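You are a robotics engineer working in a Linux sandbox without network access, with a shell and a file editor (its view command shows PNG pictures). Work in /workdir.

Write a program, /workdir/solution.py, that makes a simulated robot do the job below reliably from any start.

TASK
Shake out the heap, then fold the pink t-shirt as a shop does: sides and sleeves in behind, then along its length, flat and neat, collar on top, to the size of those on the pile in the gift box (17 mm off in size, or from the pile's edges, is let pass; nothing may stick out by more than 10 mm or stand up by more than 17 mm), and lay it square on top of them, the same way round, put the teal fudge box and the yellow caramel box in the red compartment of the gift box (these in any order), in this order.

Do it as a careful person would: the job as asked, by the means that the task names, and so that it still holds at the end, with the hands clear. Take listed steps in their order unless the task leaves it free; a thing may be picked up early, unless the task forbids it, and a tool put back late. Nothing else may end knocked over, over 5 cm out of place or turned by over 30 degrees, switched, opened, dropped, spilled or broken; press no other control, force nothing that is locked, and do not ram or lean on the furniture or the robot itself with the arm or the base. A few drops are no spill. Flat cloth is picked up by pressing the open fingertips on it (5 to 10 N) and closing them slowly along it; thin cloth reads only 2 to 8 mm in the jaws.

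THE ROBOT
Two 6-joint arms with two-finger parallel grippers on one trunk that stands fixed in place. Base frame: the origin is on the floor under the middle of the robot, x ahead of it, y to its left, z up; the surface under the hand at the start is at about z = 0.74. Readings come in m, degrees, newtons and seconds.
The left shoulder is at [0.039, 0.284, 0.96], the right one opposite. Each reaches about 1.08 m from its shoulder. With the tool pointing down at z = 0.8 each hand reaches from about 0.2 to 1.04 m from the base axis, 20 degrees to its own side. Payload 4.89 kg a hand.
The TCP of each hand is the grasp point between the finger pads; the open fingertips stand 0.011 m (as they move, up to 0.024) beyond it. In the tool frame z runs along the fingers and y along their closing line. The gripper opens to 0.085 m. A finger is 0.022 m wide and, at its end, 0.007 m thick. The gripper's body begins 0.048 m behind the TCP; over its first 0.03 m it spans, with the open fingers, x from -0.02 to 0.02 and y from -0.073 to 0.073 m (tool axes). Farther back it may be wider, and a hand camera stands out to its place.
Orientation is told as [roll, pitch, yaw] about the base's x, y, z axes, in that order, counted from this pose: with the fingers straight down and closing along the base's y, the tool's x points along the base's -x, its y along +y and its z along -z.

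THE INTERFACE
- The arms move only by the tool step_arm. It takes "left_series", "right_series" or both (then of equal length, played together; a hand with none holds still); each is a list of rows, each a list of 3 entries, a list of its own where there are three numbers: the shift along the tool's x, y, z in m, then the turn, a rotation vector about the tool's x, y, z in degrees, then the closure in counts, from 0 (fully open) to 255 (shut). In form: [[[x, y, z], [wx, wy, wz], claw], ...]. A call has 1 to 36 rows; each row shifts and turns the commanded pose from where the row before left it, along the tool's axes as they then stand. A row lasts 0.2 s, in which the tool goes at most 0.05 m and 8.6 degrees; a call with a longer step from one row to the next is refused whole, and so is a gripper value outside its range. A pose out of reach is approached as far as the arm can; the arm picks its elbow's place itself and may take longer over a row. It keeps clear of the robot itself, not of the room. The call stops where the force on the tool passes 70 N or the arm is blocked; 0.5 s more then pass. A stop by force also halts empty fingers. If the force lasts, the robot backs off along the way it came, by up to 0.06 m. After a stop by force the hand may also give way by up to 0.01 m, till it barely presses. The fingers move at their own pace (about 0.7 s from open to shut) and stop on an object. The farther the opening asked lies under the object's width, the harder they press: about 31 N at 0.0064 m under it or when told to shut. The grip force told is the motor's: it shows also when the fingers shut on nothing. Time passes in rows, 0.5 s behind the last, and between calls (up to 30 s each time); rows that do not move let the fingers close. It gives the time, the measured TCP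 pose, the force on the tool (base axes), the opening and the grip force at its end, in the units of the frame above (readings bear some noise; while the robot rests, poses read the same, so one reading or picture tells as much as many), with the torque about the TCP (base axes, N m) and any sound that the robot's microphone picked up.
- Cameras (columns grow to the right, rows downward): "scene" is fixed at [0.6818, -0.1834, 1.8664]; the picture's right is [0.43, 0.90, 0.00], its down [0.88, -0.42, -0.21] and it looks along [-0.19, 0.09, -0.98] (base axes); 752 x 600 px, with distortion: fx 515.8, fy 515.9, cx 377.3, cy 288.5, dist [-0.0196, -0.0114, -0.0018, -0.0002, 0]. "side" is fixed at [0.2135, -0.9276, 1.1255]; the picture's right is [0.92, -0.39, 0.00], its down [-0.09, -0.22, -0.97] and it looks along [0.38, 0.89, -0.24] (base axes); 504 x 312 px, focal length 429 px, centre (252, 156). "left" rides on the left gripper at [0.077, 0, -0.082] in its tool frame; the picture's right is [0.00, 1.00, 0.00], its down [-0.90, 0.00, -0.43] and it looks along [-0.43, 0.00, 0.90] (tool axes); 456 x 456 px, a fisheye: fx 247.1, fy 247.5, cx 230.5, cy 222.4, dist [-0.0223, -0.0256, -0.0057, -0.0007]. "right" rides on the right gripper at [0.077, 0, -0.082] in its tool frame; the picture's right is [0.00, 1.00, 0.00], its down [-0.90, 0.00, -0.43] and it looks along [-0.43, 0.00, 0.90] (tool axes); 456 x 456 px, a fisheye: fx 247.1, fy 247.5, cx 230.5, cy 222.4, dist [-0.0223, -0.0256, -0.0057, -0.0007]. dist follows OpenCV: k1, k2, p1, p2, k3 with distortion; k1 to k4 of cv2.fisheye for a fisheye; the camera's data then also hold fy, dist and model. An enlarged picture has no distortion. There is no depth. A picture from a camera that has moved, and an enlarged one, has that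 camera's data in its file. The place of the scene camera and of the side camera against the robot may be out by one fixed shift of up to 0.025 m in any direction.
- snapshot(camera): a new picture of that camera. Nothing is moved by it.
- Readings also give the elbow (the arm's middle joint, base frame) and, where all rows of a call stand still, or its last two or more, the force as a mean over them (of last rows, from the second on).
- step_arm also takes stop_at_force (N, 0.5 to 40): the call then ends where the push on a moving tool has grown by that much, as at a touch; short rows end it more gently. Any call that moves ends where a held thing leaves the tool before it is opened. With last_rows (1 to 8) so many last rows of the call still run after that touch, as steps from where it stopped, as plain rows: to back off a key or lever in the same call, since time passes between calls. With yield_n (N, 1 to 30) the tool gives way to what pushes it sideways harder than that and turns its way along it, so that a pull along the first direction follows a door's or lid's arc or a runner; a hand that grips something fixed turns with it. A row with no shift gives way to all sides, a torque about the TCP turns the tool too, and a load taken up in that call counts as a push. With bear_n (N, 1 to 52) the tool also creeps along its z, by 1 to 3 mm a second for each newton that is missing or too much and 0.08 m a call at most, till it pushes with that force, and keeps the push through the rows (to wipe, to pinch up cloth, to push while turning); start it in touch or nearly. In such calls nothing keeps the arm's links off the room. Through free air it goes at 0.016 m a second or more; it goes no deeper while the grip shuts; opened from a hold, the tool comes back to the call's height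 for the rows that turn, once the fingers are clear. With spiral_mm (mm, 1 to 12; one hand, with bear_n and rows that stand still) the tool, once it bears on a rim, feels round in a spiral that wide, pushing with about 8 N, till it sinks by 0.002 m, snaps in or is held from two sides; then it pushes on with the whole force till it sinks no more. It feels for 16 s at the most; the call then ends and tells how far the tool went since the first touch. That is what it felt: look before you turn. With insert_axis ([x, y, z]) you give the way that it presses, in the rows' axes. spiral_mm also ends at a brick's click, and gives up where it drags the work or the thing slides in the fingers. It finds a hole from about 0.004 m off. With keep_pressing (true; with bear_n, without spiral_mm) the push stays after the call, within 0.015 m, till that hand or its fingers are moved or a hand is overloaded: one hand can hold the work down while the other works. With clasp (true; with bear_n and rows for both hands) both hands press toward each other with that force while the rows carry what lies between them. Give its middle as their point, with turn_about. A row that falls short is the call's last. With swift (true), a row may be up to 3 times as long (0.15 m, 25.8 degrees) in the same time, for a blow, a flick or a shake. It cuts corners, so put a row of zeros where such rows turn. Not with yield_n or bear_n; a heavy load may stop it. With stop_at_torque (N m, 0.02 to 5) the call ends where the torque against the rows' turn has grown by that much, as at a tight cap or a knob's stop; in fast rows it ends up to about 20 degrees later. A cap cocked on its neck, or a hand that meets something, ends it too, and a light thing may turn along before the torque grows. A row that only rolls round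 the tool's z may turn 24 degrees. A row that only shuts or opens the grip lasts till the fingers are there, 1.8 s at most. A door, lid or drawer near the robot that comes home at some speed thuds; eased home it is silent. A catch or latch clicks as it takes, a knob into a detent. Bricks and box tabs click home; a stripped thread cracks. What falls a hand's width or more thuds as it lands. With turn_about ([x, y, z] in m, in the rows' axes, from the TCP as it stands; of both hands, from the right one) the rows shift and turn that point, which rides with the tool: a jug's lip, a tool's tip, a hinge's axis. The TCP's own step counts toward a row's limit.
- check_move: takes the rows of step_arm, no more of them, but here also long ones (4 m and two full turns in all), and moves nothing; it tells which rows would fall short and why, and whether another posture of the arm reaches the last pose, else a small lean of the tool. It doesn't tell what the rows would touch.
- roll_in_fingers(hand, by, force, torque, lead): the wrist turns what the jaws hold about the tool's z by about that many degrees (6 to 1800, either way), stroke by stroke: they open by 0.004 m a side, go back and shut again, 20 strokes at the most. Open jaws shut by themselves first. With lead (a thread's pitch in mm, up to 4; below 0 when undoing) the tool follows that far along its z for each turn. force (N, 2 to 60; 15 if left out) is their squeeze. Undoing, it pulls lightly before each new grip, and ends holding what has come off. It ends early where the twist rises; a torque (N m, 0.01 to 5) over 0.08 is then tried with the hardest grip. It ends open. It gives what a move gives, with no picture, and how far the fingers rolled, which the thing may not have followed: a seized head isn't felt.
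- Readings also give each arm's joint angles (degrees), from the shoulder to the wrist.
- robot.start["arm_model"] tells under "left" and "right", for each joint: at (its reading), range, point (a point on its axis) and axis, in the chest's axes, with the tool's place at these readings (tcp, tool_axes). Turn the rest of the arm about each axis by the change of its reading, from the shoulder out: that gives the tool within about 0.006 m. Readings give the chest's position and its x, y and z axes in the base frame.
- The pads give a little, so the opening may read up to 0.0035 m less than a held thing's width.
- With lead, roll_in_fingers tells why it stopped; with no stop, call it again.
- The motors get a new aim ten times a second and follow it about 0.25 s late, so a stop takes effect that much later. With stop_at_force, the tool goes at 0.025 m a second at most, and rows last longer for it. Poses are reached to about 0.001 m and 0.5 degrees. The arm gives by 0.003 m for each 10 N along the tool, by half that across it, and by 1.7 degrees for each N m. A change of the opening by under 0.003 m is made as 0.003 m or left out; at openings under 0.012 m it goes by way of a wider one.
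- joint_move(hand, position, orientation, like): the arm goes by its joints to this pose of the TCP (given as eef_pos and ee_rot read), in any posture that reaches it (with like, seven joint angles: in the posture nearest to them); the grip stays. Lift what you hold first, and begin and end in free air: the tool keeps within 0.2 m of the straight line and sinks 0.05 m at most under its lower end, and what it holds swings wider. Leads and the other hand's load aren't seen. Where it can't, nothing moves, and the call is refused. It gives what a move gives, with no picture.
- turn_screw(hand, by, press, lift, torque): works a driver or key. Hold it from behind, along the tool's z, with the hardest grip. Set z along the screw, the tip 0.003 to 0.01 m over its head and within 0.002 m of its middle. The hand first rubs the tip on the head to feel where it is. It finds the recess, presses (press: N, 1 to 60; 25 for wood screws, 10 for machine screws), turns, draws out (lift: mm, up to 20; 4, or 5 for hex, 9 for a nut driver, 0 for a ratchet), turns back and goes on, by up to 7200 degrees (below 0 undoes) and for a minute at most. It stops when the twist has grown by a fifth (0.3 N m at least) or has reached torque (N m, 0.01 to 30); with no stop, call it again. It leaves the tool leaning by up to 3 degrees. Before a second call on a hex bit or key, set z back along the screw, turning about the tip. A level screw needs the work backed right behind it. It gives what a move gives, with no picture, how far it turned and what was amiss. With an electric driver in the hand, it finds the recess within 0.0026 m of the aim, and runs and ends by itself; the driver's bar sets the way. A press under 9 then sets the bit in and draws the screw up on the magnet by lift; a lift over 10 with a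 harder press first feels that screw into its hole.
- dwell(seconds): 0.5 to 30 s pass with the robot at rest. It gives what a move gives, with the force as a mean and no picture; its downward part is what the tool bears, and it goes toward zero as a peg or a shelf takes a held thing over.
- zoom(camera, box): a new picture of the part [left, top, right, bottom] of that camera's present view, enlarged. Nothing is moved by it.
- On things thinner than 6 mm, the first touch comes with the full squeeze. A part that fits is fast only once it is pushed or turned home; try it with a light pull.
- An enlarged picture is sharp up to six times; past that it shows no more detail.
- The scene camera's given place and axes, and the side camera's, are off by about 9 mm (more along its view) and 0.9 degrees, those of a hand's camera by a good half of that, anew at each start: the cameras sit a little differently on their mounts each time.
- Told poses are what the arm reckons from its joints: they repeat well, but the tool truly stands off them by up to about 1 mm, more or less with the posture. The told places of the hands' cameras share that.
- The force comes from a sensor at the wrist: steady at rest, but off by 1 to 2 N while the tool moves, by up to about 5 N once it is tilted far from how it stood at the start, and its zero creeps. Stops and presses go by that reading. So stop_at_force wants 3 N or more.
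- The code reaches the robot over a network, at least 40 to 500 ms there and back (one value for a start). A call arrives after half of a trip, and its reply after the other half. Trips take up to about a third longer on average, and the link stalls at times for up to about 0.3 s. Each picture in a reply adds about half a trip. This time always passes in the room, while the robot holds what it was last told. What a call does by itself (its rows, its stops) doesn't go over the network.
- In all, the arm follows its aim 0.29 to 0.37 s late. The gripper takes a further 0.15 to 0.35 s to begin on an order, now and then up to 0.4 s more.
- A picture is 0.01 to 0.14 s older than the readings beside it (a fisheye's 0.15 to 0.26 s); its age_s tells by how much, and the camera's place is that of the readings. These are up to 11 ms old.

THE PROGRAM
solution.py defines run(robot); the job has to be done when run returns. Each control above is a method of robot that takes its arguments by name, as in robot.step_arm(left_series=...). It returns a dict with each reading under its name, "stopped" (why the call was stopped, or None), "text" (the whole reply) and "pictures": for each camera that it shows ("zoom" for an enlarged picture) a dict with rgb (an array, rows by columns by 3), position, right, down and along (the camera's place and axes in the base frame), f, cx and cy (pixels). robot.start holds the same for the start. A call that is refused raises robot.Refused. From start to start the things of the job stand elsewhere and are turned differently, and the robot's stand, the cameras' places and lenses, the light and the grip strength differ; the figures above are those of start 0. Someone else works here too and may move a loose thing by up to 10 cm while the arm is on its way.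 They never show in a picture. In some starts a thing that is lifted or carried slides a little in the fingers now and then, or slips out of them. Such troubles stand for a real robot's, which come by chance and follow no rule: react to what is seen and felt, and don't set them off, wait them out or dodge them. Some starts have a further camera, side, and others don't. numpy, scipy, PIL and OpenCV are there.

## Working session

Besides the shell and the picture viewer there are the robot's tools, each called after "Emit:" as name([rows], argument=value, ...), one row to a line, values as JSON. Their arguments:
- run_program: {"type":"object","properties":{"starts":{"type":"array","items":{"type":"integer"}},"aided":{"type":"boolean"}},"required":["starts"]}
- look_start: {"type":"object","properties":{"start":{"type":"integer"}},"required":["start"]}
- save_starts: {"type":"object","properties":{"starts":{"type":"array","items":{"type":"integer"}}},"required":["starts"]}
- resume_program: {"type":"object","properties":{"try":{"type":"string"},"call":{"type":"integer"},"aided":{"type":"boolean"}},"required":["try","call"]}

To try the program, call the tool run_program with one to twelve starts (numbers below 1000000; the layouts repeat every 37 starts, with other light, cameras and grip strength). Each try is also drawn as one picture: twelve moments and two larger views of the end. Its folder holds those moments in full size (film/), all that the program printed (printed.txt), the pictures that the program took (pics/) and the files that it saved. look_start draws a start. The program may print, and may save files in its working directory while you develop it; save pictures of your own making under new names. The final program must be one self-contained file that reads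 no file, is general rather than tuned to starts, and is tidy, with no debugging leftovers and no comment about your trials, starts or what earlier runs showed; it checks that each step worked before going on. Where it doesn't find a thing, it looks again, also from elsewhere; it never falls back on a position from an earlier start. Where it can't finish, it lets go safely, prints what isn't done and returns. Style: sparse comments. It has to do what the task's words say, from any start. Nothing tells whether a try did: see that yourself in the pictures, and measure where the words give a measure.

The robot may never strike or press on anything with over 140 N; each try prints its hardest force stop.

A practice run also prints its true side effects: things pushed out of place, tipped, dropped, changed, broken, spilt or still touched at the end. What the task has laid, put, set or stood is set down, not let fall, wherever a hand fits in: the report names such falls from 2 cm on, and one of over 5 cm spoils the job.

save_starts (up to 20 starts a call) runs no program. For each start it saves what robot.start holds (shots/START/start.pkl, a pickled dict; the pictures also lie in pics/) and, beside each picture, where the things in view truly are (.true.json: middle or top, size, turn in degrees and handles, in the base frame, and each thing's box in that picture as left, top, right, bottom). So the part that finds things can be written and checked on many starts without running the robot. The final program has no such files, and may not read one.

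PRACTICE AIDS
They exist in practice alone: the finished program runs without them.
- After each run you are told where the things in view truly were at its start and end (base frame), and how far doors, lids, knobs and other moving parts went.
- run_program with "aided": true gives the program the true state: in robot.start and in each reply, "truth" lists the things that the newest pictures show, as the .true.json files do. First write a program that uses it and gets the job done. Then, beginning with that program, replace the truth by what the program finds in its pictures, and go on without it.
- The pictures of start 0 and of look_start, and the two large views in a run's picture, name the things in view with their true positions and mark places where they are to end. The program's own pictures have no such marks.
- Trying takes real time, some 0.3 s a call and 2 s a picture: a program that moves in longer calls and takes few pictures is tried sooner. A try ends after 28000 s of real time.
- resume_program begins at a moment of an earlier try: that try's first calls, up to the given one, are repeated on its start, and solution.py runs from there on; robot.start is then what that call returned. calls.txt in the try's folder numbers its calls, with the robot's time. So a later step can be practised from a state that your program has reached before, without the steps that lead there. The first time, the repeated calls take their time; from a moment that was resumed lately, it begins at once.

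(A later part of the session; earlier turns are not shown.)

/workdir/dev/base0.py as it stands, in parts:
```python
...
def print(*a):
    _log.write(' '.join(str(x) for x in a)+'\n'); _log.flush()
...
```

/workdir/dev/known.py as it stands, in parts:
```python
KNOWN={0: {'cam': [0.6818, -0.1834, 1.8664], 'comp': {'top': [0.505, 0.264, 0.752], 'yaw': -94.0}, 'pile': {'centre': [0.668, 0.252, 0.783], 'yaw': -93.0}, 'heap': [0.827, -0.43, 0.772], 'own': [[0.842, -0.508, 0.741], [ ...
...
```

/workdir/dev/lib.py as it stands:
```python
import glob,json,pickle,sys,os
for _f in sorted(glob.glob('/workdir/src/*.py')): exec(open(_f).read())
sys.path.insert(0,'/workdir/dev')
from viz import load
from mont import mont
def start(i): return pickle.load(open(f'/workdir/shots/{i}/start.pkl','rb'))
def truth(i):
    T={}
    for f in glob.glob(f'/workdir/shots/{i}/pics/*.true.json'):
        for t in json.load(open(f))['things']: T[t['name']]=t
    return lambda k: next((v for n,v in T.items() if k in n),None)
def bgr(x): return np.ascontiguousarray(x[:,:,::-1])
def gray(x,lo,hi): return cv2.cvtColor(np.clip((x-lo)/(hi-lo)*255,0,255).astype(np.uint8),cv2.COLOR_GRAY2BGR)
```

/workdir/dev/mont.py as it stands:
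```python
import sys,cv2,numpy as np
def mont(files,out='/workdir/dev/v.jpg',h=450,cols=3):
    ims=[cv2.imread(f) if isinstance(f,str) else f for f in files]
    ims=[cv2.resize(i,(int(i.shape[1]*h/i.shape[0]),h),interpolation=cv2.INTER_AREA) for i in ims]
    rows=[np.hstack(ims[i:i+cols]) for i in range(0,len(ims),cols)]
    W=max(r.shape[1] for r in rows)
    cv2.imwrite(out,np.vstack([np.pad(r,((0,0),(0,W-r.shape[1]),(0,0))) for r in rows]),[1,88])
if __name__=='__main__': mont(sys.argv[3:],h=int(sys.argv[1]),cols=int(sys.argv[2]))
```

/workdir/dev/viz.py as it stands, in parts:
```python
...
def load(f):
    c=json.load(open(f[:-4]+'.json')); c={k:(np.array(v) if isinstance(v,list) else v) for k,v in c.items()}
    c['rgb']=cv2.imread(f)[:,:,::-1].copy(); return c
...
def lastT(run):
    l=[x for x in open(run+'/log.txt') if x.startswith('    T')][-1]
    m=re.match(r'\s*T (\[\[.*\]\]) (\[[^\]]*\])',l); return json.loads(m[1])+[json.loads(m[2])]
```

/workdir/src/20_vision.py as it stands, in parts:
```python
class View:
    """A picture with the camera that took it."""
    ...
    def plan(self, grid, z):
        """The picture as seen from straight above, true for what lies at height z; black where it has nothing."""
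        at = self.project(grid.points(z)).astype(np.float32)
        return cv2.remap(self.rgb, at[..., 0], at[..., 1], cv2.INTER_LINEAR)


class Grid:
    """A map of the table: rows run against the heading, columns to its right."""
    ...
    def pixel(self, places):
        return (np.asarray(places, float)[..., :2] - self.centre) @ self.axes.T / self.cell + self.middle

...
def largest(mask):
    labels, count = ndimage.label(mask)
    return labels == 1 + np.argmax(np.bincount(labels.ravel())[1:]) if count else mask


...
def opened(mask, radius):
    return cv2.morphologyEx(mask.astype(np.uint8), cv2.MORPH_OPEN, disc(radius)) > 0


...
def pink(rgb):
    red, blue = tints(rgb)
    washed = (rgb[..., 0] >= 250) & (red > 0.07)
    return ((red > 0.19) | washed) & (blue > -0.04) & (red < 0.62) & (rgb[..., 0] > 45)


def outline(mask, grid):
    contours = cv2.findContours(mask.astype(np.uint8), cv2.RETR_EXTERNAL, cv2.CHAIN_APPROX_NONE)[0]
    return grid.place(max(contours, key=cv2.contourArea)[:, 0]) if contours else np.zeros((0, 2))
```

Emit:
run_program(starts=[10,11,12,13,14,15,16,17,18,19], aided=true)

```text
start 10: the program ran to its end; ended at 14 s after 15 calls; force stops 0; side effects: none; picture: runs/013_start10/film.png
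truly, at the start (base frame, m): pink t-shirt middle [0.557, -0.312, 0.772], its own corners (two of the hem, then the upper outer ends) [[0.517, -0.381, 0.741], [0.55, -0.316, 0.741], [0.666, -0.326, 0.741], [0.462, -0.315, 0.741]], the middle of its top edge [0.622, -0.255, 0.745], 21% lying open; teal fudge box middle [0.841, 0.407, 0.76], turned 8.0 degrees; red compartment of the gift box top [0.848, 0.286, 0.752], turned -132.0 degrees; yellow caramel box middle [0.749, 0.293, 0.76], turned -132.0 degrees
truly, at the end (base frame, m): pink t-shirt middle [0.557, -0.312, 0.772], its own corners (two of the hem, then the upper outer ends) [[0.517, -0.381, 0.741], [0.55, -0.316, 0.741], [0.666, -0.326, 0.741], [0.462, -0.315, 0.741]], the middle of its top edge [0.622, -0.255, 0.745], 21% lying open; teal fudge box middle [0.841, 0.407, 0.76], turned 8.0 degrees; red compartment of the gift box top [0.848, 0.286, 0.752], turned -132.0 degrees; yellow caramel box middle [0.749, 0.293, 0.76], turned -132.0 degrees; folded white t-shirt middle [0.969, 0.176, 0.783], turned -131.0 degrees; present board middle [0.925, 0.217, 0.744], turned -132.0 degrees; brown gift box middle [0.949, 0.195, 0.762], turned -132.0 degrees; folded red t-shirt middle [0.977, 0.172, 0.762], turned -132.0 degrees

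start 11: the program ran to its end; ended at 11 s after 15 calls; force stops 0; side effects: none; picture: runs/013_start11/film.png
truly, at the start (base frame, m): pink t-shirt middle [0.659, -0.303, 0.772], its own corners (two of the hem, then the upper outer ends) [[0.642, -0.38, 0.741], [0.654, -0.308, 0.741], [0.767, -0.282, 0.741], [0.57, -0.334, 0.741]], the middle of its top edge [0.704, -0.228, 0.745], 21% lying open; teal fudge box middle [0.317, 0.307, 0.76], turned -86.0 degrees; red compartment of the gift box top [0.399, 0.253, 0.752], turned -86.0 degrees; yellow caramel box middle [0.325, 0.188, 0.76], turned -86.0 degrees; folded white t-shirt middle [0.562, 0.262, 0.783], turned -86.0 degrees; folded red t-shirt middle [0.57, 0.266, 0.762], turned -87.0 degrees; brown gift box middle [0.535, 0.262, 0.762], turned -86.0 degrees; present board middle [0.502, 0.26, 0.744], turned -86.0 degrees
truly, at the end (base frame, m): pink t-shirt middle [0.659, -0.303, 0.772], its own corners (two of the hem, then the upper outer ends) [[0.642, -0.38, 0.741], [0.654, -0.308, 0.741], [0.767, -0.282, 0.741], [0.57, -0.334, 0.741]], the middle of its top edge [0.704, -0.228, 0.745], 21% lying open; teal fudge box middle [0.317, 0.307, 0.76], turned -86.0 degrees; red compartment of the gift box top [0.399, 0.253, 0.752], turned -86.0 degrees; yellow caramel box middle [0.325, 0.188, 0.76], turned -86.0 degrees; folded white t-shirt middle [0.562, 0.262, 0.783], turned -86.0 degrees; folded red t-shirt middle [0.57, 0.266, 0.762], turned -87.0 degrees; brown gift box middle [0.535, 0.262, 0.762], turned -86.0 degrees; present board middle [0.502, 0.26, 0.744], turned -86.0 degrees

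start 12: the program ran to its end; ended at 15 s after 15 calls; force stops 0; side effects: none; picture: runs/013_start12/film.png
truly, at the start (base frame, m): pink t-shirt middle [0.575, -0.413, 0.772], its own corners (two of the hem, then the upper outer ends) [[0.554, -0.49, 0.741], [0.57, -0.418, 0.741], [0.684, -0.397, 0.741], [0.485, -0.441, 0.741]], the middle of its top edge [0.623, -0.341, 0.745], 21% lying open; teal fudge box middle [0.271, 0.239, 0.76], turned -88.0 degrees; red compartment of the gift box top [0.351, 0.181, 0.752], turned -88.0 degrees; yellow caramel box middle [0.264, 0.135, 0.76], turned 62.0 degrees; folded white t-shirt middle [0.514, 0.184, 0.783], turned -88.0 degrees; folded red t-shirt middle [0.522, 0.186, 0.762], turned -89.0 degrees; brown gift box middle [0.487, 0.185, 0.762], turned -88.0 degrees; present board middle [0.454, 0.184, 0.744], turned -88.0 degrees
truly, at the end (base frame, m): pink t-shirt middle [0.575, -0.413, 0.772], its own corners (two of the hem, then the upper outer ends) [[0.554, -0.49, 0.741], [0.57, -0.418, 0.741], [0.684, -0.397, 0.741], [0.485, -0.441, 0.741]], the middle of its top edge [0.623, -0.341, 0.745], 21% lying open; teal fudge box middle [0.271, 0.239, 0.76], turned -88.0 degrees; red compartment of the gift box top [0.351, 0.181, 0.752], turned -88.0 degrees; yellow caramel box middle [0.264, 0.135, 0.76], turned 62.0 degrees; folded white t-shirt middle [0.514, 0.184, 0.783], turned -88.0 degrees; folded red t-shirt middle [0.522, 0.186, 0.762], turned -89.0 degrees; brown gift box middle [0.487, 0.185, 0.762], turned -88.0 degrees; present board middle [0.454, 0.184, 0.744], turned -88.0 degrees

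start 13: the program ran to its end; ended at 17 s after 15 calls; force stops 0; side effects: none; picture: runs/013_start13/film.png
truly, at the start (base frame, m): pink t-shirt middle [0.647, -0.37, 0.772], its own corners (two of the hem, then the upper outer ends) [[0.657, -0.448, 0.741], [0.644, -0.377, 0.741], [0.743, -0.314, 0.741], [0.574, -0.429, 0.741]], the middle of its top edge [0.665, -0.285, 0.745], 20% lying open; teal fudge box middle [0.289, 0.261, 0.76], turned 96.0 degrees; red compartment of the gift box top [0.359, 0.208, 0.752], turned -99.0 degrees; yellow caramel box middle [0.267, 0.14, 0.76], turned -80.0 degrees; folded white t-shirt middle [0.52, 0.182, 0.783], turned -98.0 degrees; folded red t-shirt middle [0.526, 0.175, 0.762], turned -99.0 degrees; brown gift box middle [0.494, 0.187, 0.762], turned -99.0 degrees; present board middle [0.462, 0.192, 0.744], turned -99.0 degrees
truly, at the end (base frame, m): pink t-shirt middle [0.647, -0.37, 0.772], its own corners (two of the hem, then the upper outer ends) [[0.657, -0.448, 0.741], [0.644, -0.377, 0.741], [0.743, -0.314, 0.741], [0.574, -0.429, 0.741]], the middle of its top edge [0.665, -0.285, 0.745], 20% lying open; teal fudge box middle [0.289, 0.261, 0.76], turned 96.0 degrees; red compartment of the gift box top [0.359, 0.208, 0.752], turned -99.0 degrees; yellow caramel box middle [0.267, 0.14, 0.76], turned -80.0 degrees; folded white t-shirt middle [0.52, 0.182, 0.783], turned -98.0 degrees; folded red t-shirt middle [0.526, 0.175, 0.762], turned -99.0 degrees; brown gift box middle [0.494, 0.187, 0.762], turned -99.0 degrees; present board middle [0.462, 0.192, 0.744], turned -99.0 degrees

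start 14: the program ran to its end; ended at 11 s after 15 calls; force stops 0; side effects: none; picture: runs/013_start14/film.png
truly, at the start (base frame, m): pink t-shirt middle [0.652, -0.422, 0.772], its own corners (two of the hem, then the upper outer ends) [[0.676, -0.498, 0.741], [0.65, -0.43, 0.741], [0.736, -0.35, 0.741], [0.591, -0.494, 0.741]], the middle of its top edge [0.654, -0.335, 0.745], 21% lying open; teal fudge box middle [0.265, 0.289, 0.76], turned -26.0 degrees; red compartment of the gift box top [0.351, 0.235, 0.752], turned -94.0 degrees; yellow caramel box middle [0.258, 0.193, 0.76], turned 6.0 degrees; folded white t-shirt middle [0.513, 0.222, 0.783], turned -94.0 degrees; folded red t-shirt middle [0.519, 0.219, 0.762], turned -94.0 degrees; brown gift box middle [0.487, 0.225, 0.762], turned -94.0 degrees; present board middle [0.454, 0.228, 0.744], turned -94.0 degrees
truly, at the end (base frame, m): pink t-shirt middle [0.652, -0.422, 0.772], its own corners (two of the hem, then the upper outer ends) [[0.676, -0.498, 0.741], [0.65, -0.43, 0.741], [0.736, -0.35, 0.741], [0.591, -0.494, 0.741]], the middle of its top edge [0.654, -0.335, 0.745], 21% lying open; teal fudge box middle [0.265, 0.289, 0.76], turned -26.0 degrees; red compartment of the gift box top [0.351, 0.235, 0.752], turned -94.0 degrees; yellow caramel box middle [0.258, 0.193, 0.76], turned 6.0 degrees; folded white t-shirt middle [0.513, 0.222, 0.783], turned -94.0 degrees; folded red t-shirt middle [0.519, 0.219, 0.762], turned -94.0 degrees; brown gift box middle [0.487, 0.225, 0.762], turned -94.0 degrees; present board middle [0.454, 0.228, 0.744], turned -94.0 degrees

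start 15: the program ran to its end; ended at 12 s after 15 calls; force stops 0; side effects: none; picture: runs/013_start15/film.png
truly, at the start (base frame, m): pink t-shirt middle [0.993, -0.368, 0.772], its own corners (two of the hem, then the upper outer ends) [[0.976, -0.445, 0.741], [0.988, -0.373, 0.741], [1.101, -0.347, 0.741], [0.904, -0.4, 0.741]], the middle of its top edge [1.037, -0.293, 0.745], 21% lying open; teal fudge box middle [0.626, 0.322, 0.76], turned -94.0 degrees; red compartment of the gift box top [0.701, 0.257, 0.752], turned -94.0 degrees; yellow caramel box middle [0.618, 0.202, 0.76], turned -94.0 degrees; present board middle [0.804, 0.25, 0.744], turned -94.0 degrees; folded white t-shirt middle [0.863, 0.245, 0.783], turned -93.0 degrees; brown gift box middle [0.836, 0.248, 0.762], turned -94.0 degrees; folded red t-shirt middle [0.869, 0.243, 0.762], turned -94.0 degrees
truly, at the end (base frame, m): pink t-shirt middle [0.993, -0.368, 0.772], its own corners (two of the hem, then the upper outer ends) [[0.976, -0.445, 0.741], [0.988, -0.373, 0.741], [1.101, -0.347, 0.741], [0.904, -0.4, 0.741]], the middle of its top edge [1.037, -0.293, 0.745], 21% lying open; teal fudge box middle [0.626, 0.322, 0.76], turned -94.0 degrees; red compartment of the gift box top [0.701, 0.257, 0.752], turned -94.0 degrees; yellow caramel box middle [0.618, 0.202, 0.76], turned -94.0 degrees; folded white t-shirt middle [0.863, 0.245, 0.783], turned -93.0 degrees; folded red t-shirt middle [0.869, 0.243, 0.762], turned -94.0 degrees; brown gift box middle [0.836, 0.248, 0.762], turned -94.0 degrees; present board middle [0.804, 0.25, 0.744], turned -94.0 degrees

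start 16: the program ran to its end; ended at 16 s after 15 calls; force stops 0; side effects: none; picture: runs/013_start16/film.png
truly, at the start (base frame, m): pink t-shirt middle [0.73, -0.449, 0.772], its own corners (two of the hem, then the upper outer ends) [[0.705, -0.524, 0.741], [0.725, -0.454, 0.741], [0.84, -0.44, 0.741], [0.639, -0.471, 0.741]], the middle of its top edge [0.783, -0.38, 0.745], 21% lying open; teal fudge box middle [0.313, 0.26, 0.76], turned 109.0 degrees; red compartment of the gift box top [0.401, 0.18, 0.752], turned -90.0 degrees; yellow caramel box middle [0.323, 0.12, 0.76], turned -90.0 degrees; folded white t-shirt middle [0.565, 0.179, 0.783], turned -90.0 degrees; folded red t-shirt middle [0.571, 0.179, 0.762], turned -90.0 degrees; brown gift box middle [0.537, 0.18, 0.762], turned -90.0 degrees; present board middle [0.505, 0.18, 0.744], turned -90.0 degrees
truly, at the end (base frame, m): pink t-shirt middle [0.73, -0.449, 0.772], its own corners (two of the hem, then the upper outer ends) [[0.705, -0.524, 0.741], [0.725, -0.454, 0.741], [0.84, -0.44, 0.741], [0.639, -0.471, 0.741]], the middle of its top edge [0.783, -0.38, 0.745], 21% lying open; teal fudge box middle [0.313, 0.26, 0.76], turned 109.0 degrees; red compartment of the gift box top [0.401, 0.18, 0.752], turned -90.0 degrees; yellow caramel box middle [0.323, 0.12, 0.76], turned -90.0 degrees; folded white t-shirt middle [0.565, 0.179, 0.783], turned -90.0 degrees; folded red t-shirt middle [0.571, 0.179, 0.762], turned -90.0 degrees; brown gift box middle [0.537, 0.18, 0.762], turned -90.0 degrees; present board middle [0.505, 0.18, 0.744], turned -90.0 degrees

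start 17: the program ran to its end; ended at 13 s after 15 calls; force stops 0; side effects: none; picture: runs/013_start17/film.png
truly, at the start (base frame, m): pink t-shirt middle [0.871, -0.382, 0.772], its own corners (two of the hem, then the upper outer ends) [[0.892, -0.459, 0.741], [0.869, -0.389, 0.741], [0.958, -0.314, 0.741], [0.807, -0.451, 0.741]], the middle of its top edge [0.877, -0.295, 0.745], 21% lying open; teal fudge box middle [0.472, 0.328, 0.76], turned -93.0 degrees; red compartment of the gift box top [0.548, 0.264, 0.752], turned -93.0 degrees; yellow caramel box middle [0.467, 0.208, 0.76], turned -93.0 degrees; folded white t-shirt middle [0.711, 0.255, 0.783], turned -92.0 degrees; present board middle [0.651, 0.259, 0.744], turned -93.0 degrees; brown gift box middle [0.684, 0.258, 0.762], turned -93.0 degrees; folded red t-shirt middle [0.717, 0.253, 0.762], turned -93.0 degrees
truly, at the end (base frame, m): pink t-shirt middle [0.871, -0.382, 0.772], its own corners (two of the hem, then the upper outer ends) [[0.892, -0.459, 0.741], [0.869, -0.389, 0.741], [0.958, -0.314, 0.741], [0.807, -0.451, 0.741]], the middle of its top edge [0.877, -0.295, 0.745], 21% lying open; teal fudge box middle [0.472, 0.328, 0.76], turned -93.0 degrees; red compartment of the gift box top [0.548, 0.264, 0.752], turned -93.0 degrees; yellow caramel box middle [0.467, 0.208, 0.76], turned -93.0 degrees; folded white t-shirt middle [0.711, 0.255, 0.783], turned -92.0 degrees; folded red t-shirt middle [0.717, 0.253, 0.762], turned -93.0 degrees; brown gift box middle [0.684, 0.258, 0.762], turned -93.0 degrees; present board middle [0.651, 0.259, 0.744], turned -93.0 degrees

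start 18: the program ran to its end; ended at 13 s after 15 calls; force stops 0; side effects: none; picture: runs/013_start18/film.png
truly, at the start (base frame, m): pink t-shirt middle [0.756, -0.368, 0.772], its own corners (two of the hem, then the upper outer ends) [[0.774, -0.445, 0.741], [0.754, -0.375, 0.741], [0.845, -0.302, 0.741], [0.69, -0.435, 0.741]], the middle of its top edge [0.764, -0.281, 0.745], 20% lying open; teal fudge box middle [0.376, 0.347, 0.76], turned -94.0 degrees; red compartment of the gift box top [0.45, 0.282, 0.752], turned -94.0 degrees; yellow caramel box middle [0.367, 0.228, 0.76], turned -94.0 degrees; folded white t-shirt middle [0.612, 0.269, 0.783], turned -94.0 degrees; folded red t-shirt middle [0.618, 0.266, 0.762], turned -95.0 degrees; brown gift box middle [0.585, 0.272, 0.762], turned -94.0 degrees; present board middle [0.553, 0.274, 0.744], turned -94.0 degrees
truly, at the end (base frame, m): pink t-shirt middle [0.756, -0.368, 0.772], its own corners (two of the hem, then the upper outer ends) [[0.774, -0.445, 0.741], [0.754, -0.375, 0.741], [0.845, -0.302, 0.741], [0.69, -0.435, 0.741]], the middle of its top edge [0.764, -0.281, 0.745], 20% lying open; teal fudge box middle [0.376, 0.347, 0.76], turned -94.0 degrees; red compartment of the gift box top [0.45, 0.282, 0.752], turned -94.0 degrees; yellow caramel box middle [0.367, 0.228, 0.76], turned -94.0 degrees; folded white t-shirt middle [0.612, 0.269, 0.783], turned -94.0 degrees; folded red t-shirt middle [0.618, 0.266, 0.762], turned -95.0 degrees; brown gift box middle [0.585, 0.272, 0.762], turned -94.0 degrees; present board middle [0.553, 0.274, 0.744], turned -94.0 degrees

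start 19: the program ran to its end; ended at 12 s after 15 calls; force stops 0; side effects: none; picture: runs/013_start19/film.png
truly, at the start (base frame, m): pink t-shirt middle [0.718, -0.335, 0.772], its own corners (two of the hem, then the upper outer ends) [[0.749, -0.408, 0.741], [0.717, -0.343, 0.741], [0.794, -0.256, 0.741], [0.664, -0.413, 0.741]], the middle of its top edge [0.711, -0.249, 0.745], 21% lying open; teal fudge box middle [0.331, 0.388, 0.76], turned -96.0 degrees; red compartment of the gift box top [0.403, 0.321, 0.752], turned -96.0 degrees; yellow caramel box middle [0.318, 0.269, 0.76], turned -96.0 degrees; folded white t-shirt middle [0.565, 0.303, 0.783], turned -95.0 degrees; folded red t-shirt middle [0.57, 0.298, 0.762], turned -96.0 degrees; brown gift box middle [0.538, 0.307, 0.762], turned -96.0 degrees; present board middle [0.505, 0.31, 0.744], turned -96.0 degrees
truly, at the end (base frame, m): pink t-shirt middle [0.718, -0.335, 0.772], its own corners (two of the hem, then the upper outer ends) [[0.749, -0.408, 0.741], [0.717, -0.343, 0.741], [0.794, -0.256, 0.741], [0.664, -0.413, 0.741]], the middle of its top edge [0.711, -0.249, 0.745], 21% lying open; teal fudge box middle [0.331, 0.388, 0.76], turned -96.0 degrees; red compartment of the gift box top [0.403, 0.321, 0.752], turned -96.0 degrees; yellow caramel box middle [0.318, 0.269, 0.76], turned -96.0 degrees; folded white t-shirt middle [0.565, 0.303, 0.783], turned -95.0 degrees; folded red t-shirt middle [0.57, 0.298, 0.762], turned -96.0 degrees; brown gift box middle [0.538, 0.307, 0.762], turned -96.0 degrees; present board middle [0.505, 0.31, 0.744], turned -96.0 degrees
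```

```bash
cd /workdir; mkdir -p views; for i in $(seq 0 19); do cp runs/01[23]_start$i/views.pkl views/$i.pkl; done; grep -h "     >" runs/01[23]_start*/log.txt | cut -c1-170 | sort | uniq -c | sort -rn | head; python3 - <<'E'
import pickle,re
res=pickle.load(open('/workdir/runs/012_start8/check.pkl','rb'))
print(res[0][5]); 
for h,b,z,ln,yaw,t in res:
    m=re.search(r'rows? (\d+)',t); k=int(m[1]) if m else None
    print(h[0],b,z,ln,yaw,None if k is None else round(0.46-0.02*(k-1),2), 'body' if 'body' in t else t[:60] if k else '',end=' | ')
E
cat > /tmp/t3.py <<'E'
exec(open('/workdir/dev/lib.py').read())
ims=[]
for i in (0,2,15,12):
    V=pickle.load(open(f'/workdir/views/{i}.pkl','rb'))
    for k in ('wide_left','wide_right','a_left','a_right','c_right'): ims.append(bgr(V[k]['rgb']))
    print([V[k]['rgb'].shape for k in V if k!='truth'])
mont(ims,h=320,cols=5)
E
python3 /tmp/t3.py
```

```text
right hand would fall short: row 11, 12, 13, 14, 15, 16, 17, 18 (row 11: the arm would meet the robot's body; short by 0.014 m and 0.0 degrees; no clear posture reaches the last pose from here)
r -25 0.77 0 -90 0.26 body | r -25 0.77 0 0 0.26 body | r -25 0.77 0 90 0.26 body | r -25 0.77 -20 -90 0.18 body | r -25 0.77 -40 -90 0.16 body | r -25 0.77 25 -90 0.36 body | r -25 0.9 0 -90 0.2 body | r -25 1.1 0 -90 0.12 right hand would fall short: row 18 (row 18: the arm can't t | r -25 1.28 0 -90 0.12 right hand would fall short: row 18 (row 18: the arm can't t | r -25 1.28 -20 -90 None  | r 0 0.77 0 -90 0.26 body | r 0 0.77 0 0 0.26 body | r 0 0.77 0 90 0.26 body | r 0 0.77 -20 -90 0.18 body | r 0 0.77 -40 -90 0.14 body | r 0 0.77 25 -90 0.36 body | r 0 0.9 0 -90 0.2 body | r 0 1.1 0 -90 0.18 body | r 0 1.28 0 -90 0.12 right hand would fall short: row 18 (row 18: the arm can't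 t | r 0 1.28 -20 -90 None  | r 30 0.77 0 -90 0.26 body | r 30 0.77 0 0 0.26 body | r 30 0.77 0 90 0.26 body | r 30 0.77 -20 -90 0.18 body | r 30 0.77 -40 -90 0.16 body | r 30 0.77 25 -90 0.36 body | r 30 0.9 0 -90 0.2 body | r 30 1.1 0 -90 0.14 body | r 30 1.28 0 -90 0.12 right hand would fall short: row 18 (row 18: the arm can't t | r 30 1.28 -20 -90 None  | l -45 0.77 0 -90 0.26 body | l -45 0.77 0 0 0.26 body | l -45 0.77 0 90 0.26 body | l -45 0.77 -20 -90 0.22 body | l -45 0.77 -40 -90 0.2 body | l -45 0.77 25 -90 0.36 body | l -45 0.9 0 -90 0.2 body | l -45 1.1 0 -90 0.12 left hand would fall short: row 18 (row 18: the arm can't ta | l -45 1.28 0 -90 0.12 left hand would fall short: row 18 (row 18: the arm can't ta | l -45 1.28 -20 -90 None  | l -15 0.77 0 -90 0.26 body | l -15 0.77 0 0 0.26 body | l -15 0.77 0 90 0.26 body | l -15 0.77 -20 -90 0.18 body | l -15 0.77 -40 -90 0.14 body | l -15 0.77 25 -90 0.36 body | l -15 0.9 0 -90 0.2 body | l -15 1.1 0 -90 0.16 body | l -15 1.28 0 -90 0.12 left hand would fall short: row 18 (row 18: the arm can't ta | l -15 1.28 -20 -90 None  | [(456, 456, 3), (456, 456, 3), (456, 456, 3), (456, 456, 3), (456, 456, 3), (456, 456, 3), (456, 456, 3), (456, 456, 3)]
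[(456, 456, 3), (456, 456, 3), (456, 456, 3), (456, 456, 3), (456, 456, 3), (456, 456, 3), (456, 456, 3), (456, 456, 3)]
[(456, 456, 3), (456, 456, 3), (456, 456, 3), (456, 456, 3), (456, 456, 3), (456, 456, 3), (456, 456, 3), (456, 456, 3)]
[(456, 456, 3), (456, 456, 3), (456, 456, 3), (456, 456, 3), (456, 456, 3), (456, 456, 3), (456, 456, 3), (456, 456, 3)]
```

View /workdir/dev/v.jpg

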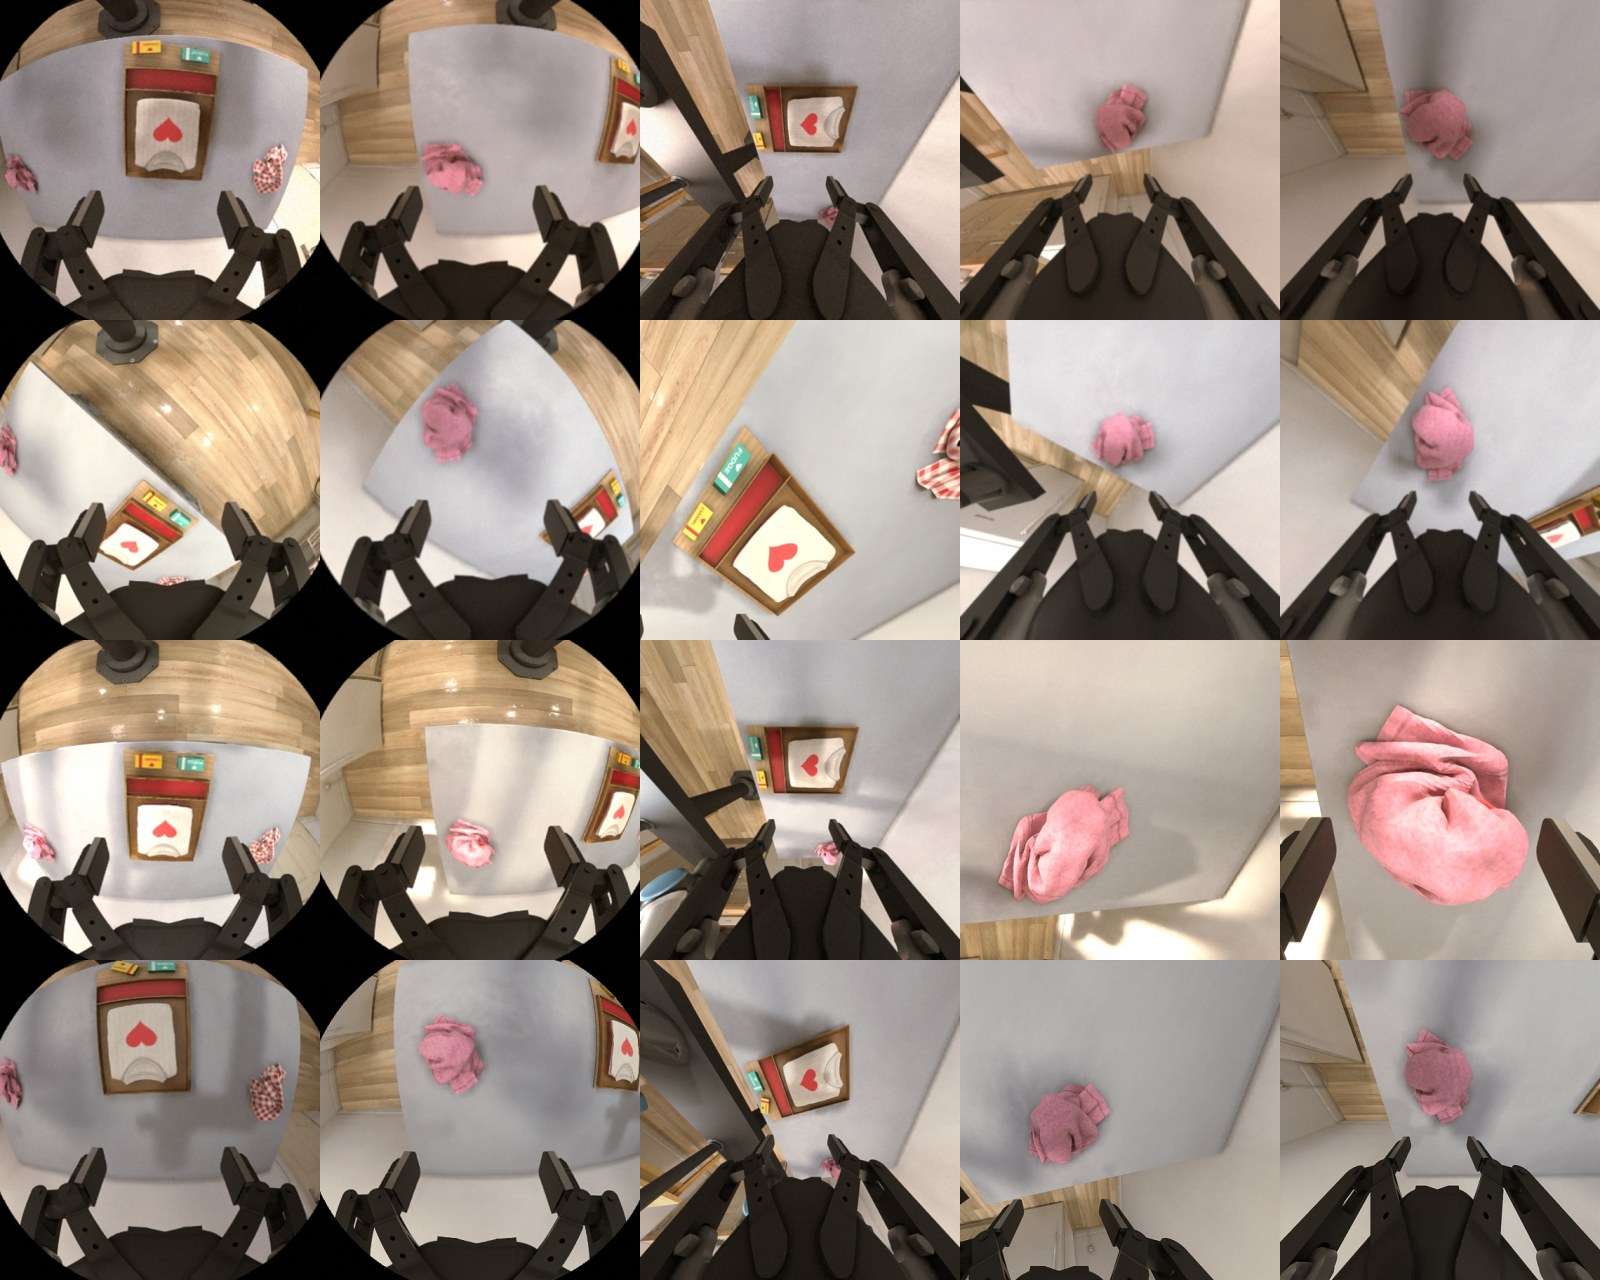

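```bash
cd /workdir; grep zoom runs/012_start0/log.txt runs/013_start15/log.txt | cut -c1-120; python3 - <<'E'
exec(open('/workdir/dev/lib.py').read())
for i in (0,15):
    V=pickle.load(open(f'/workdir/views/{i}.pkl','rb'))
    for k in V:
        if k!='truth' and 'tool' in V[k]:
            c=V[k]; p,R=c['tool']; print(k,round(c['f'],1),c['cx'],c['cy'],(R.T@c['along']).round(3),(R.T@c['right']).round(3),(R.T@(c['position']-p)).round(4),p,c.get('age_s'))
print({k:v for k,v in start(0)['pictures']['left'].items() if k!='rgb'})
print({k:v for k,v in load('/workdir/runs/011_start11/pics/010_zoom.png').items() if k!='rgb'})
E
```

```text
runs/012_start0/log.txt:[6] zoom n=0 {'camera': 'left', 'box': [74, 0, 389, 269]} wall 12 t=None
runs/012_start0/log.txt:[7] zoom n=0 {'camera': 'right', 'box': [104, 0, 357, 236]} wall 14 t=None
runs/012_start0/log.txt:[10] zoom n=0 {'camera': 'left', 'box': [73, 0, 387, 268]} wall 22 t=None
runs/012_start0/log.txt:[11] zoom n=0 {'camera': 'right', 'box': [105, 0, 358, 238]} wall 23 t=None
runs/012_start0/log.txt:[14] zoom n=0 {'camera': 'left', 'box': [76, 13, 387, 317]} wall 29 t=None
runs/012_start0/log.txt:[15] zoom n=0 {'camera': 'right', 'box': [86, 0, 373, 259]} wall 31 t=None
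runs/013_start15/log.txt:[6] zoom n=0 {'camera': 'left', 'box': [74, 0, 390, 268]} wall 11 t=None
runs/013_start15/log.txt:[7] zoom n=0 {'camera': 'right', 'box': [200, 0, 424, 224]} wall 12 t=None
runs/013_start15/log.txt:[10] zoom n=0 {'camera': 'left', 'box': [74, 0, 389, 268]} wall 19 t=None
runs/013_start15/log.txt:[11] zoom n=0 {'camera': 'right', 'box': [41, 20, 261, 251]} wall 20 t=None
runs/013_start15/log.txt:[14] zoom n=0 {'camera': 'left', 'box': [76, 11, 388, 316]} wall 25 t=None
runs/013_start15/log.txt:[15] zoom n=0 {'camera': 'right', 'box': [118, 139, 354, 347]} wall 26 t=None
a_left 106.3 227.8 227.8 [-0.431 -0.     0.902] [0.001 1.    0.001] [ 0.0774 -0.0011 -0.0804] [0.6025 0.1798 1.0403] 0.237
a_right 106.3 227.8 227.8 [-0.431 -0.     0.902] [-0.  1.  0.] [ 0.0766  0.0004 -0.0819] [ 0.8134 -0.5065  0.9807] 0.208
b_left 106.3 227.8 227.8 [-0.429  0.001  0.903] [-0.001  1.    -0.001] [ 0.0763  0.0011 -0.0802] [0.6129 0.3333 1.0407] 0.24
b_right 106.3 227.8 227.8 [-0.43  -0.     0.903] [-0.  1. -0.] [ 0.0773 -0.0001 -0.0819] [ 0.8413 -0.3545  0.98  ] 0.197
c_left 106.3 227.8 227.8 [-0.43  -0.     0.903] [0.    1.    0.001] [ 0.0783  0.0003 -0.0801] [0.5852 0.2581 1.0203] 0.222
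c_right 106.3 227.8 227.8 [-0.43  -0.     0.903] [0.001 1.    0.001] [ 0.0767 -0.0006 -0.0818] [ 0.8973 -0.429   0.9096] 0.202
a_left 106.3 227.8 227.8 [-0.431 -0.     0.902] [-0.001  1.     0.   ] [ 0.0764  0.0009 -0.0804] [0.7979 0.1718 1.0389] 0.243
a_right 195.3 37.0 418.5 [-0.43  -0.001  0.903] [-0.001  1.     0.001] [ 0.0769  0.0002 -0.0817] [ 0.8492 -0.451   0.9802] 0.161
b_left 106.3 227.8 227.8 [-0.431  0.     0.902] [-0.  1. -0.] [ 0.0776 -0.0009 -0.0804] [0.8076 0.3259 1.0399] 0.231
b_right 196.9 422.1 422.1 [-0.431  0.001  0.902] [-0.001  1.    -0.001] [ 0.0768  0.0003 -0.0813] [ 0.867  -0.2994  0.9806] 0.187
c_left 106.3 227.8 227.8 [-0.43   0.     0.903] [ 0.  1. -0.] [ 0.076  -0.0004 -0.0805] [0.7801 0.2511 1.0205] 0.24
c_right 387.5 214.6 182.1 [-0.431 -0.001  0.902] [-0.  1.  0.] [ 0.0771  0.0006 -0.0817] [ 0.8962 -0.3777  0.9093] 0.172
{'position': array([0.5631, 0.1974, 1.156 ]), 'right': array([ 2.e-04,  1.e+00, -9.e-04]), 'down': array([9.033e-01, 2.000e-04, 4.291e-01]), 'along': array([ 4.291e-01, -9.000e-04, -9.033e-01]), 'f': 247.1, 'cx': 230.5, 'cy': 222.4, 'fy': 247.5, 'dist': array([-0.0223, -0.0256, -0.0057, -0.0007]), 'model': 'fisheye', 'age_s': 0.242}
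{'position': array([0.5234, 0.0138, 1.1502]), 'right': array([-0.0713,  0.9974,  0.0018]), 'down': array([0.8988, 0.0635, 0.4337]), 'along': array([ 0.4325,  0.0325, -0.9011]), 'f': 106.3, 'cx': 227.8, 'cy': 227.8, 'age_s': 0.206}
```

```bash
cd /workdir; cat > /tmp/t4.py <<'E'
exec(open('/workdir/dev/lib.py').read()); exec(open('/workdir/dev/known.py').read())
ims=[]
for i in (0,1,2,4,5,8,12,15,16,17):
    V=pickle.load(open(f'/workdir/views/{i}.pkl','rb')); K=KNOWN[i]
    g=Grid(K['heap'],0.16,0.001)
    for k in ('wide_right','c_right'):
        im=View(V[k]).plan(g,0.742); m=largest(opened(pink(im),2)); im=bgr(im)
        for p in g.pixel(outline(m,g))[::3]: im[int(round(p[1])),int(round(p[0]))]=(0,255,0)
        for j,p in enumerate(K['own']): cv2.circle(im,tuple(int(x) for x in g.pixel(p)),3,(255,0,0),-1)
        cv2.putText(im,str(i),(5,25),0,0.9,(0,255,0),2); ims.append(im)
mont(ims,h=321,cols=4)
E
python3 /tmp/t4.py
```

```text
(no output)
```

View /workdir/dev/v.jpg

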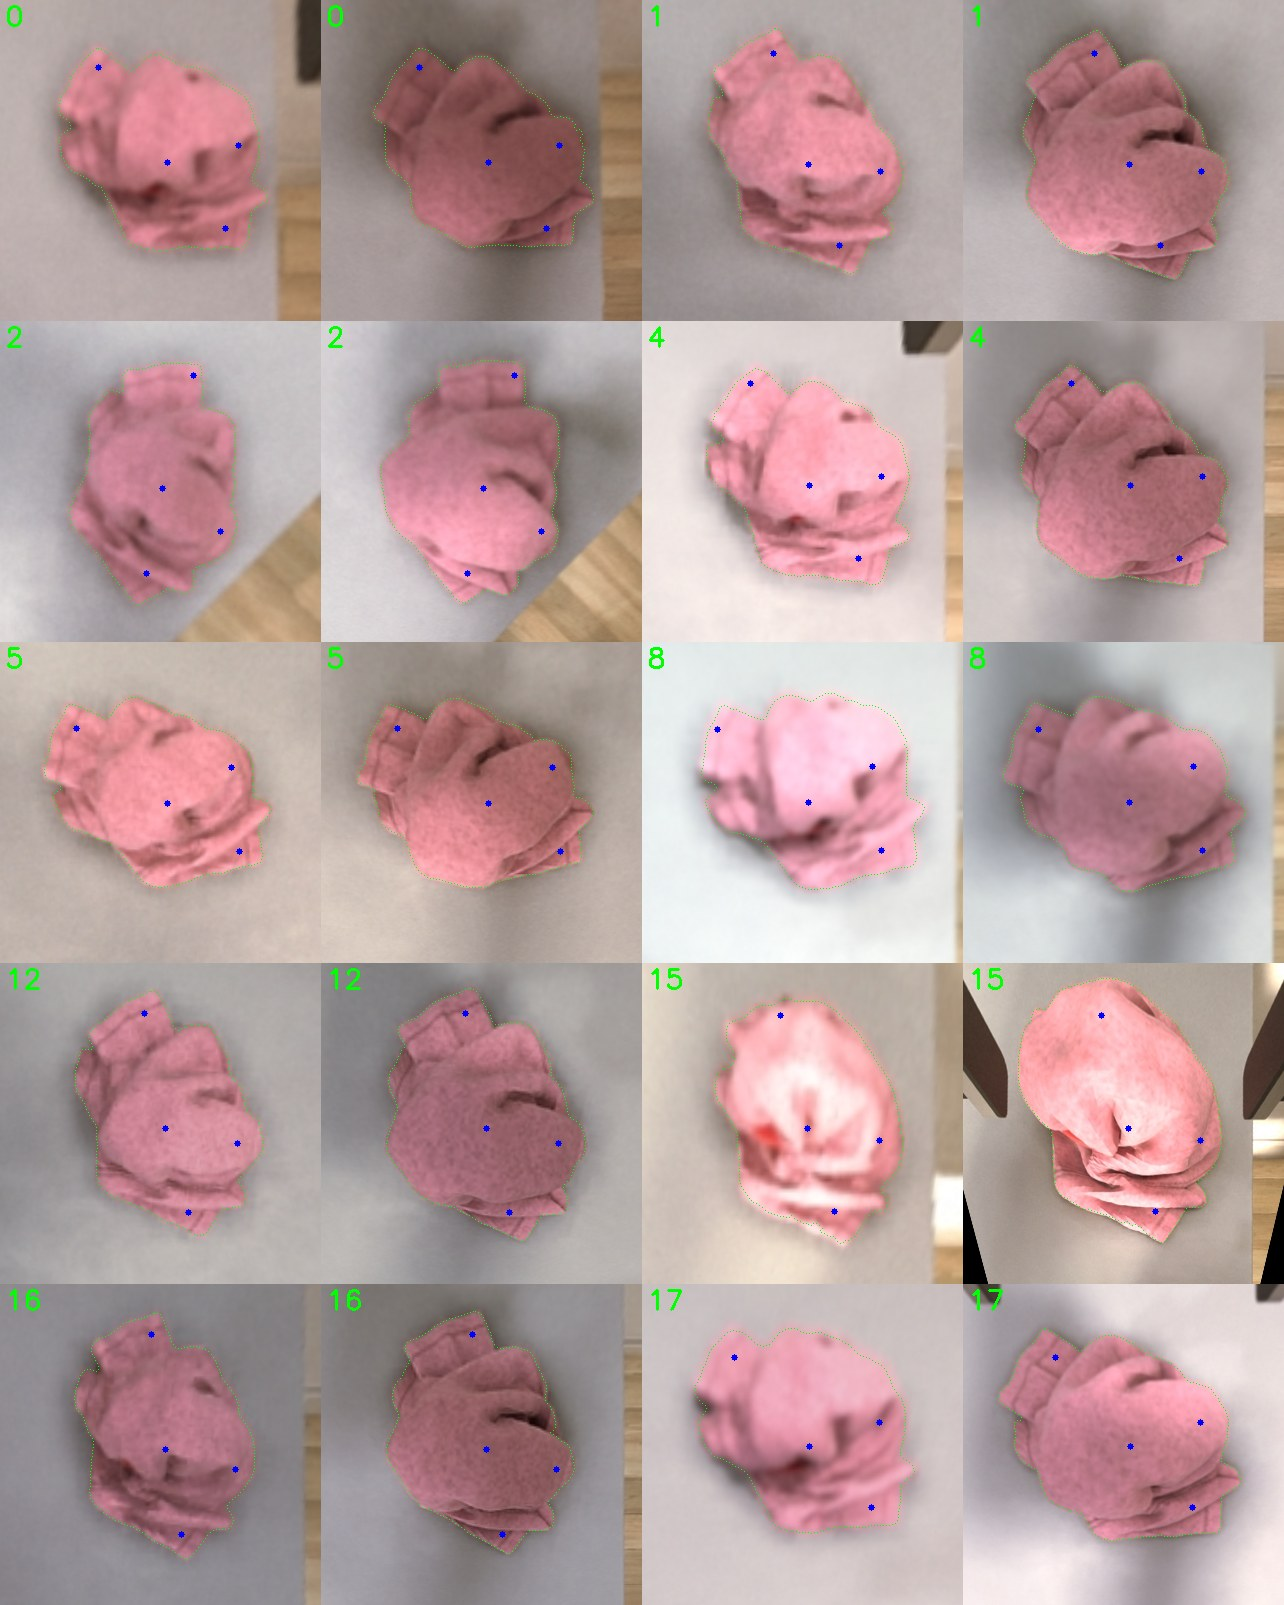

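```bash
cd /workdir; cat > /tmp/t5.py <<'E'
exec(open('/workdir/dev/lib.py').read()); exec(open('/workdir/dev/known.py').read())
import re
ims=[]
for i in (1,5,7,9,11,19):
    f=sorted(glob.glob(f'/workdir/runs/011_start{i}/pics/*_zoom.png'))[0]
    L=open(f'/workdir/runs/011_start{i}/log.txt').read(); L=L[:L.index('[7] zoom')]
    m=re.findall(r'T (\[\[.*\]\]) (\[[^\]]*\])',L)[-1]; pts=json.loads(m[0])+[json.loads(m[1])]
    v=View(load(f)); g=Grid(np.array(pts[3][:2])+[-0.04,-0.17],(0.2,0.28),0.001)
    im=v.plan(g,0.745); m=largest(opened(pink(im),2)); im=bgr(im)
    for j,p in enumerate(pts): cv2.circle(im,tuple(int(x) for x in g.pixel(p)),3,(255,0,0),-1); cv2.putText(im,str(j),tuple(int(x) for x in g.pixel(p)),0,0.5,(255,0,0),1)
    cv2.putText(im,str(i),(5,25),0,0.9,(0,255,0),2); ims.append(im)
mont(ims,h=401,cols=3)
E
python3 /tmp/t5.py
```

```text
(no output)
```

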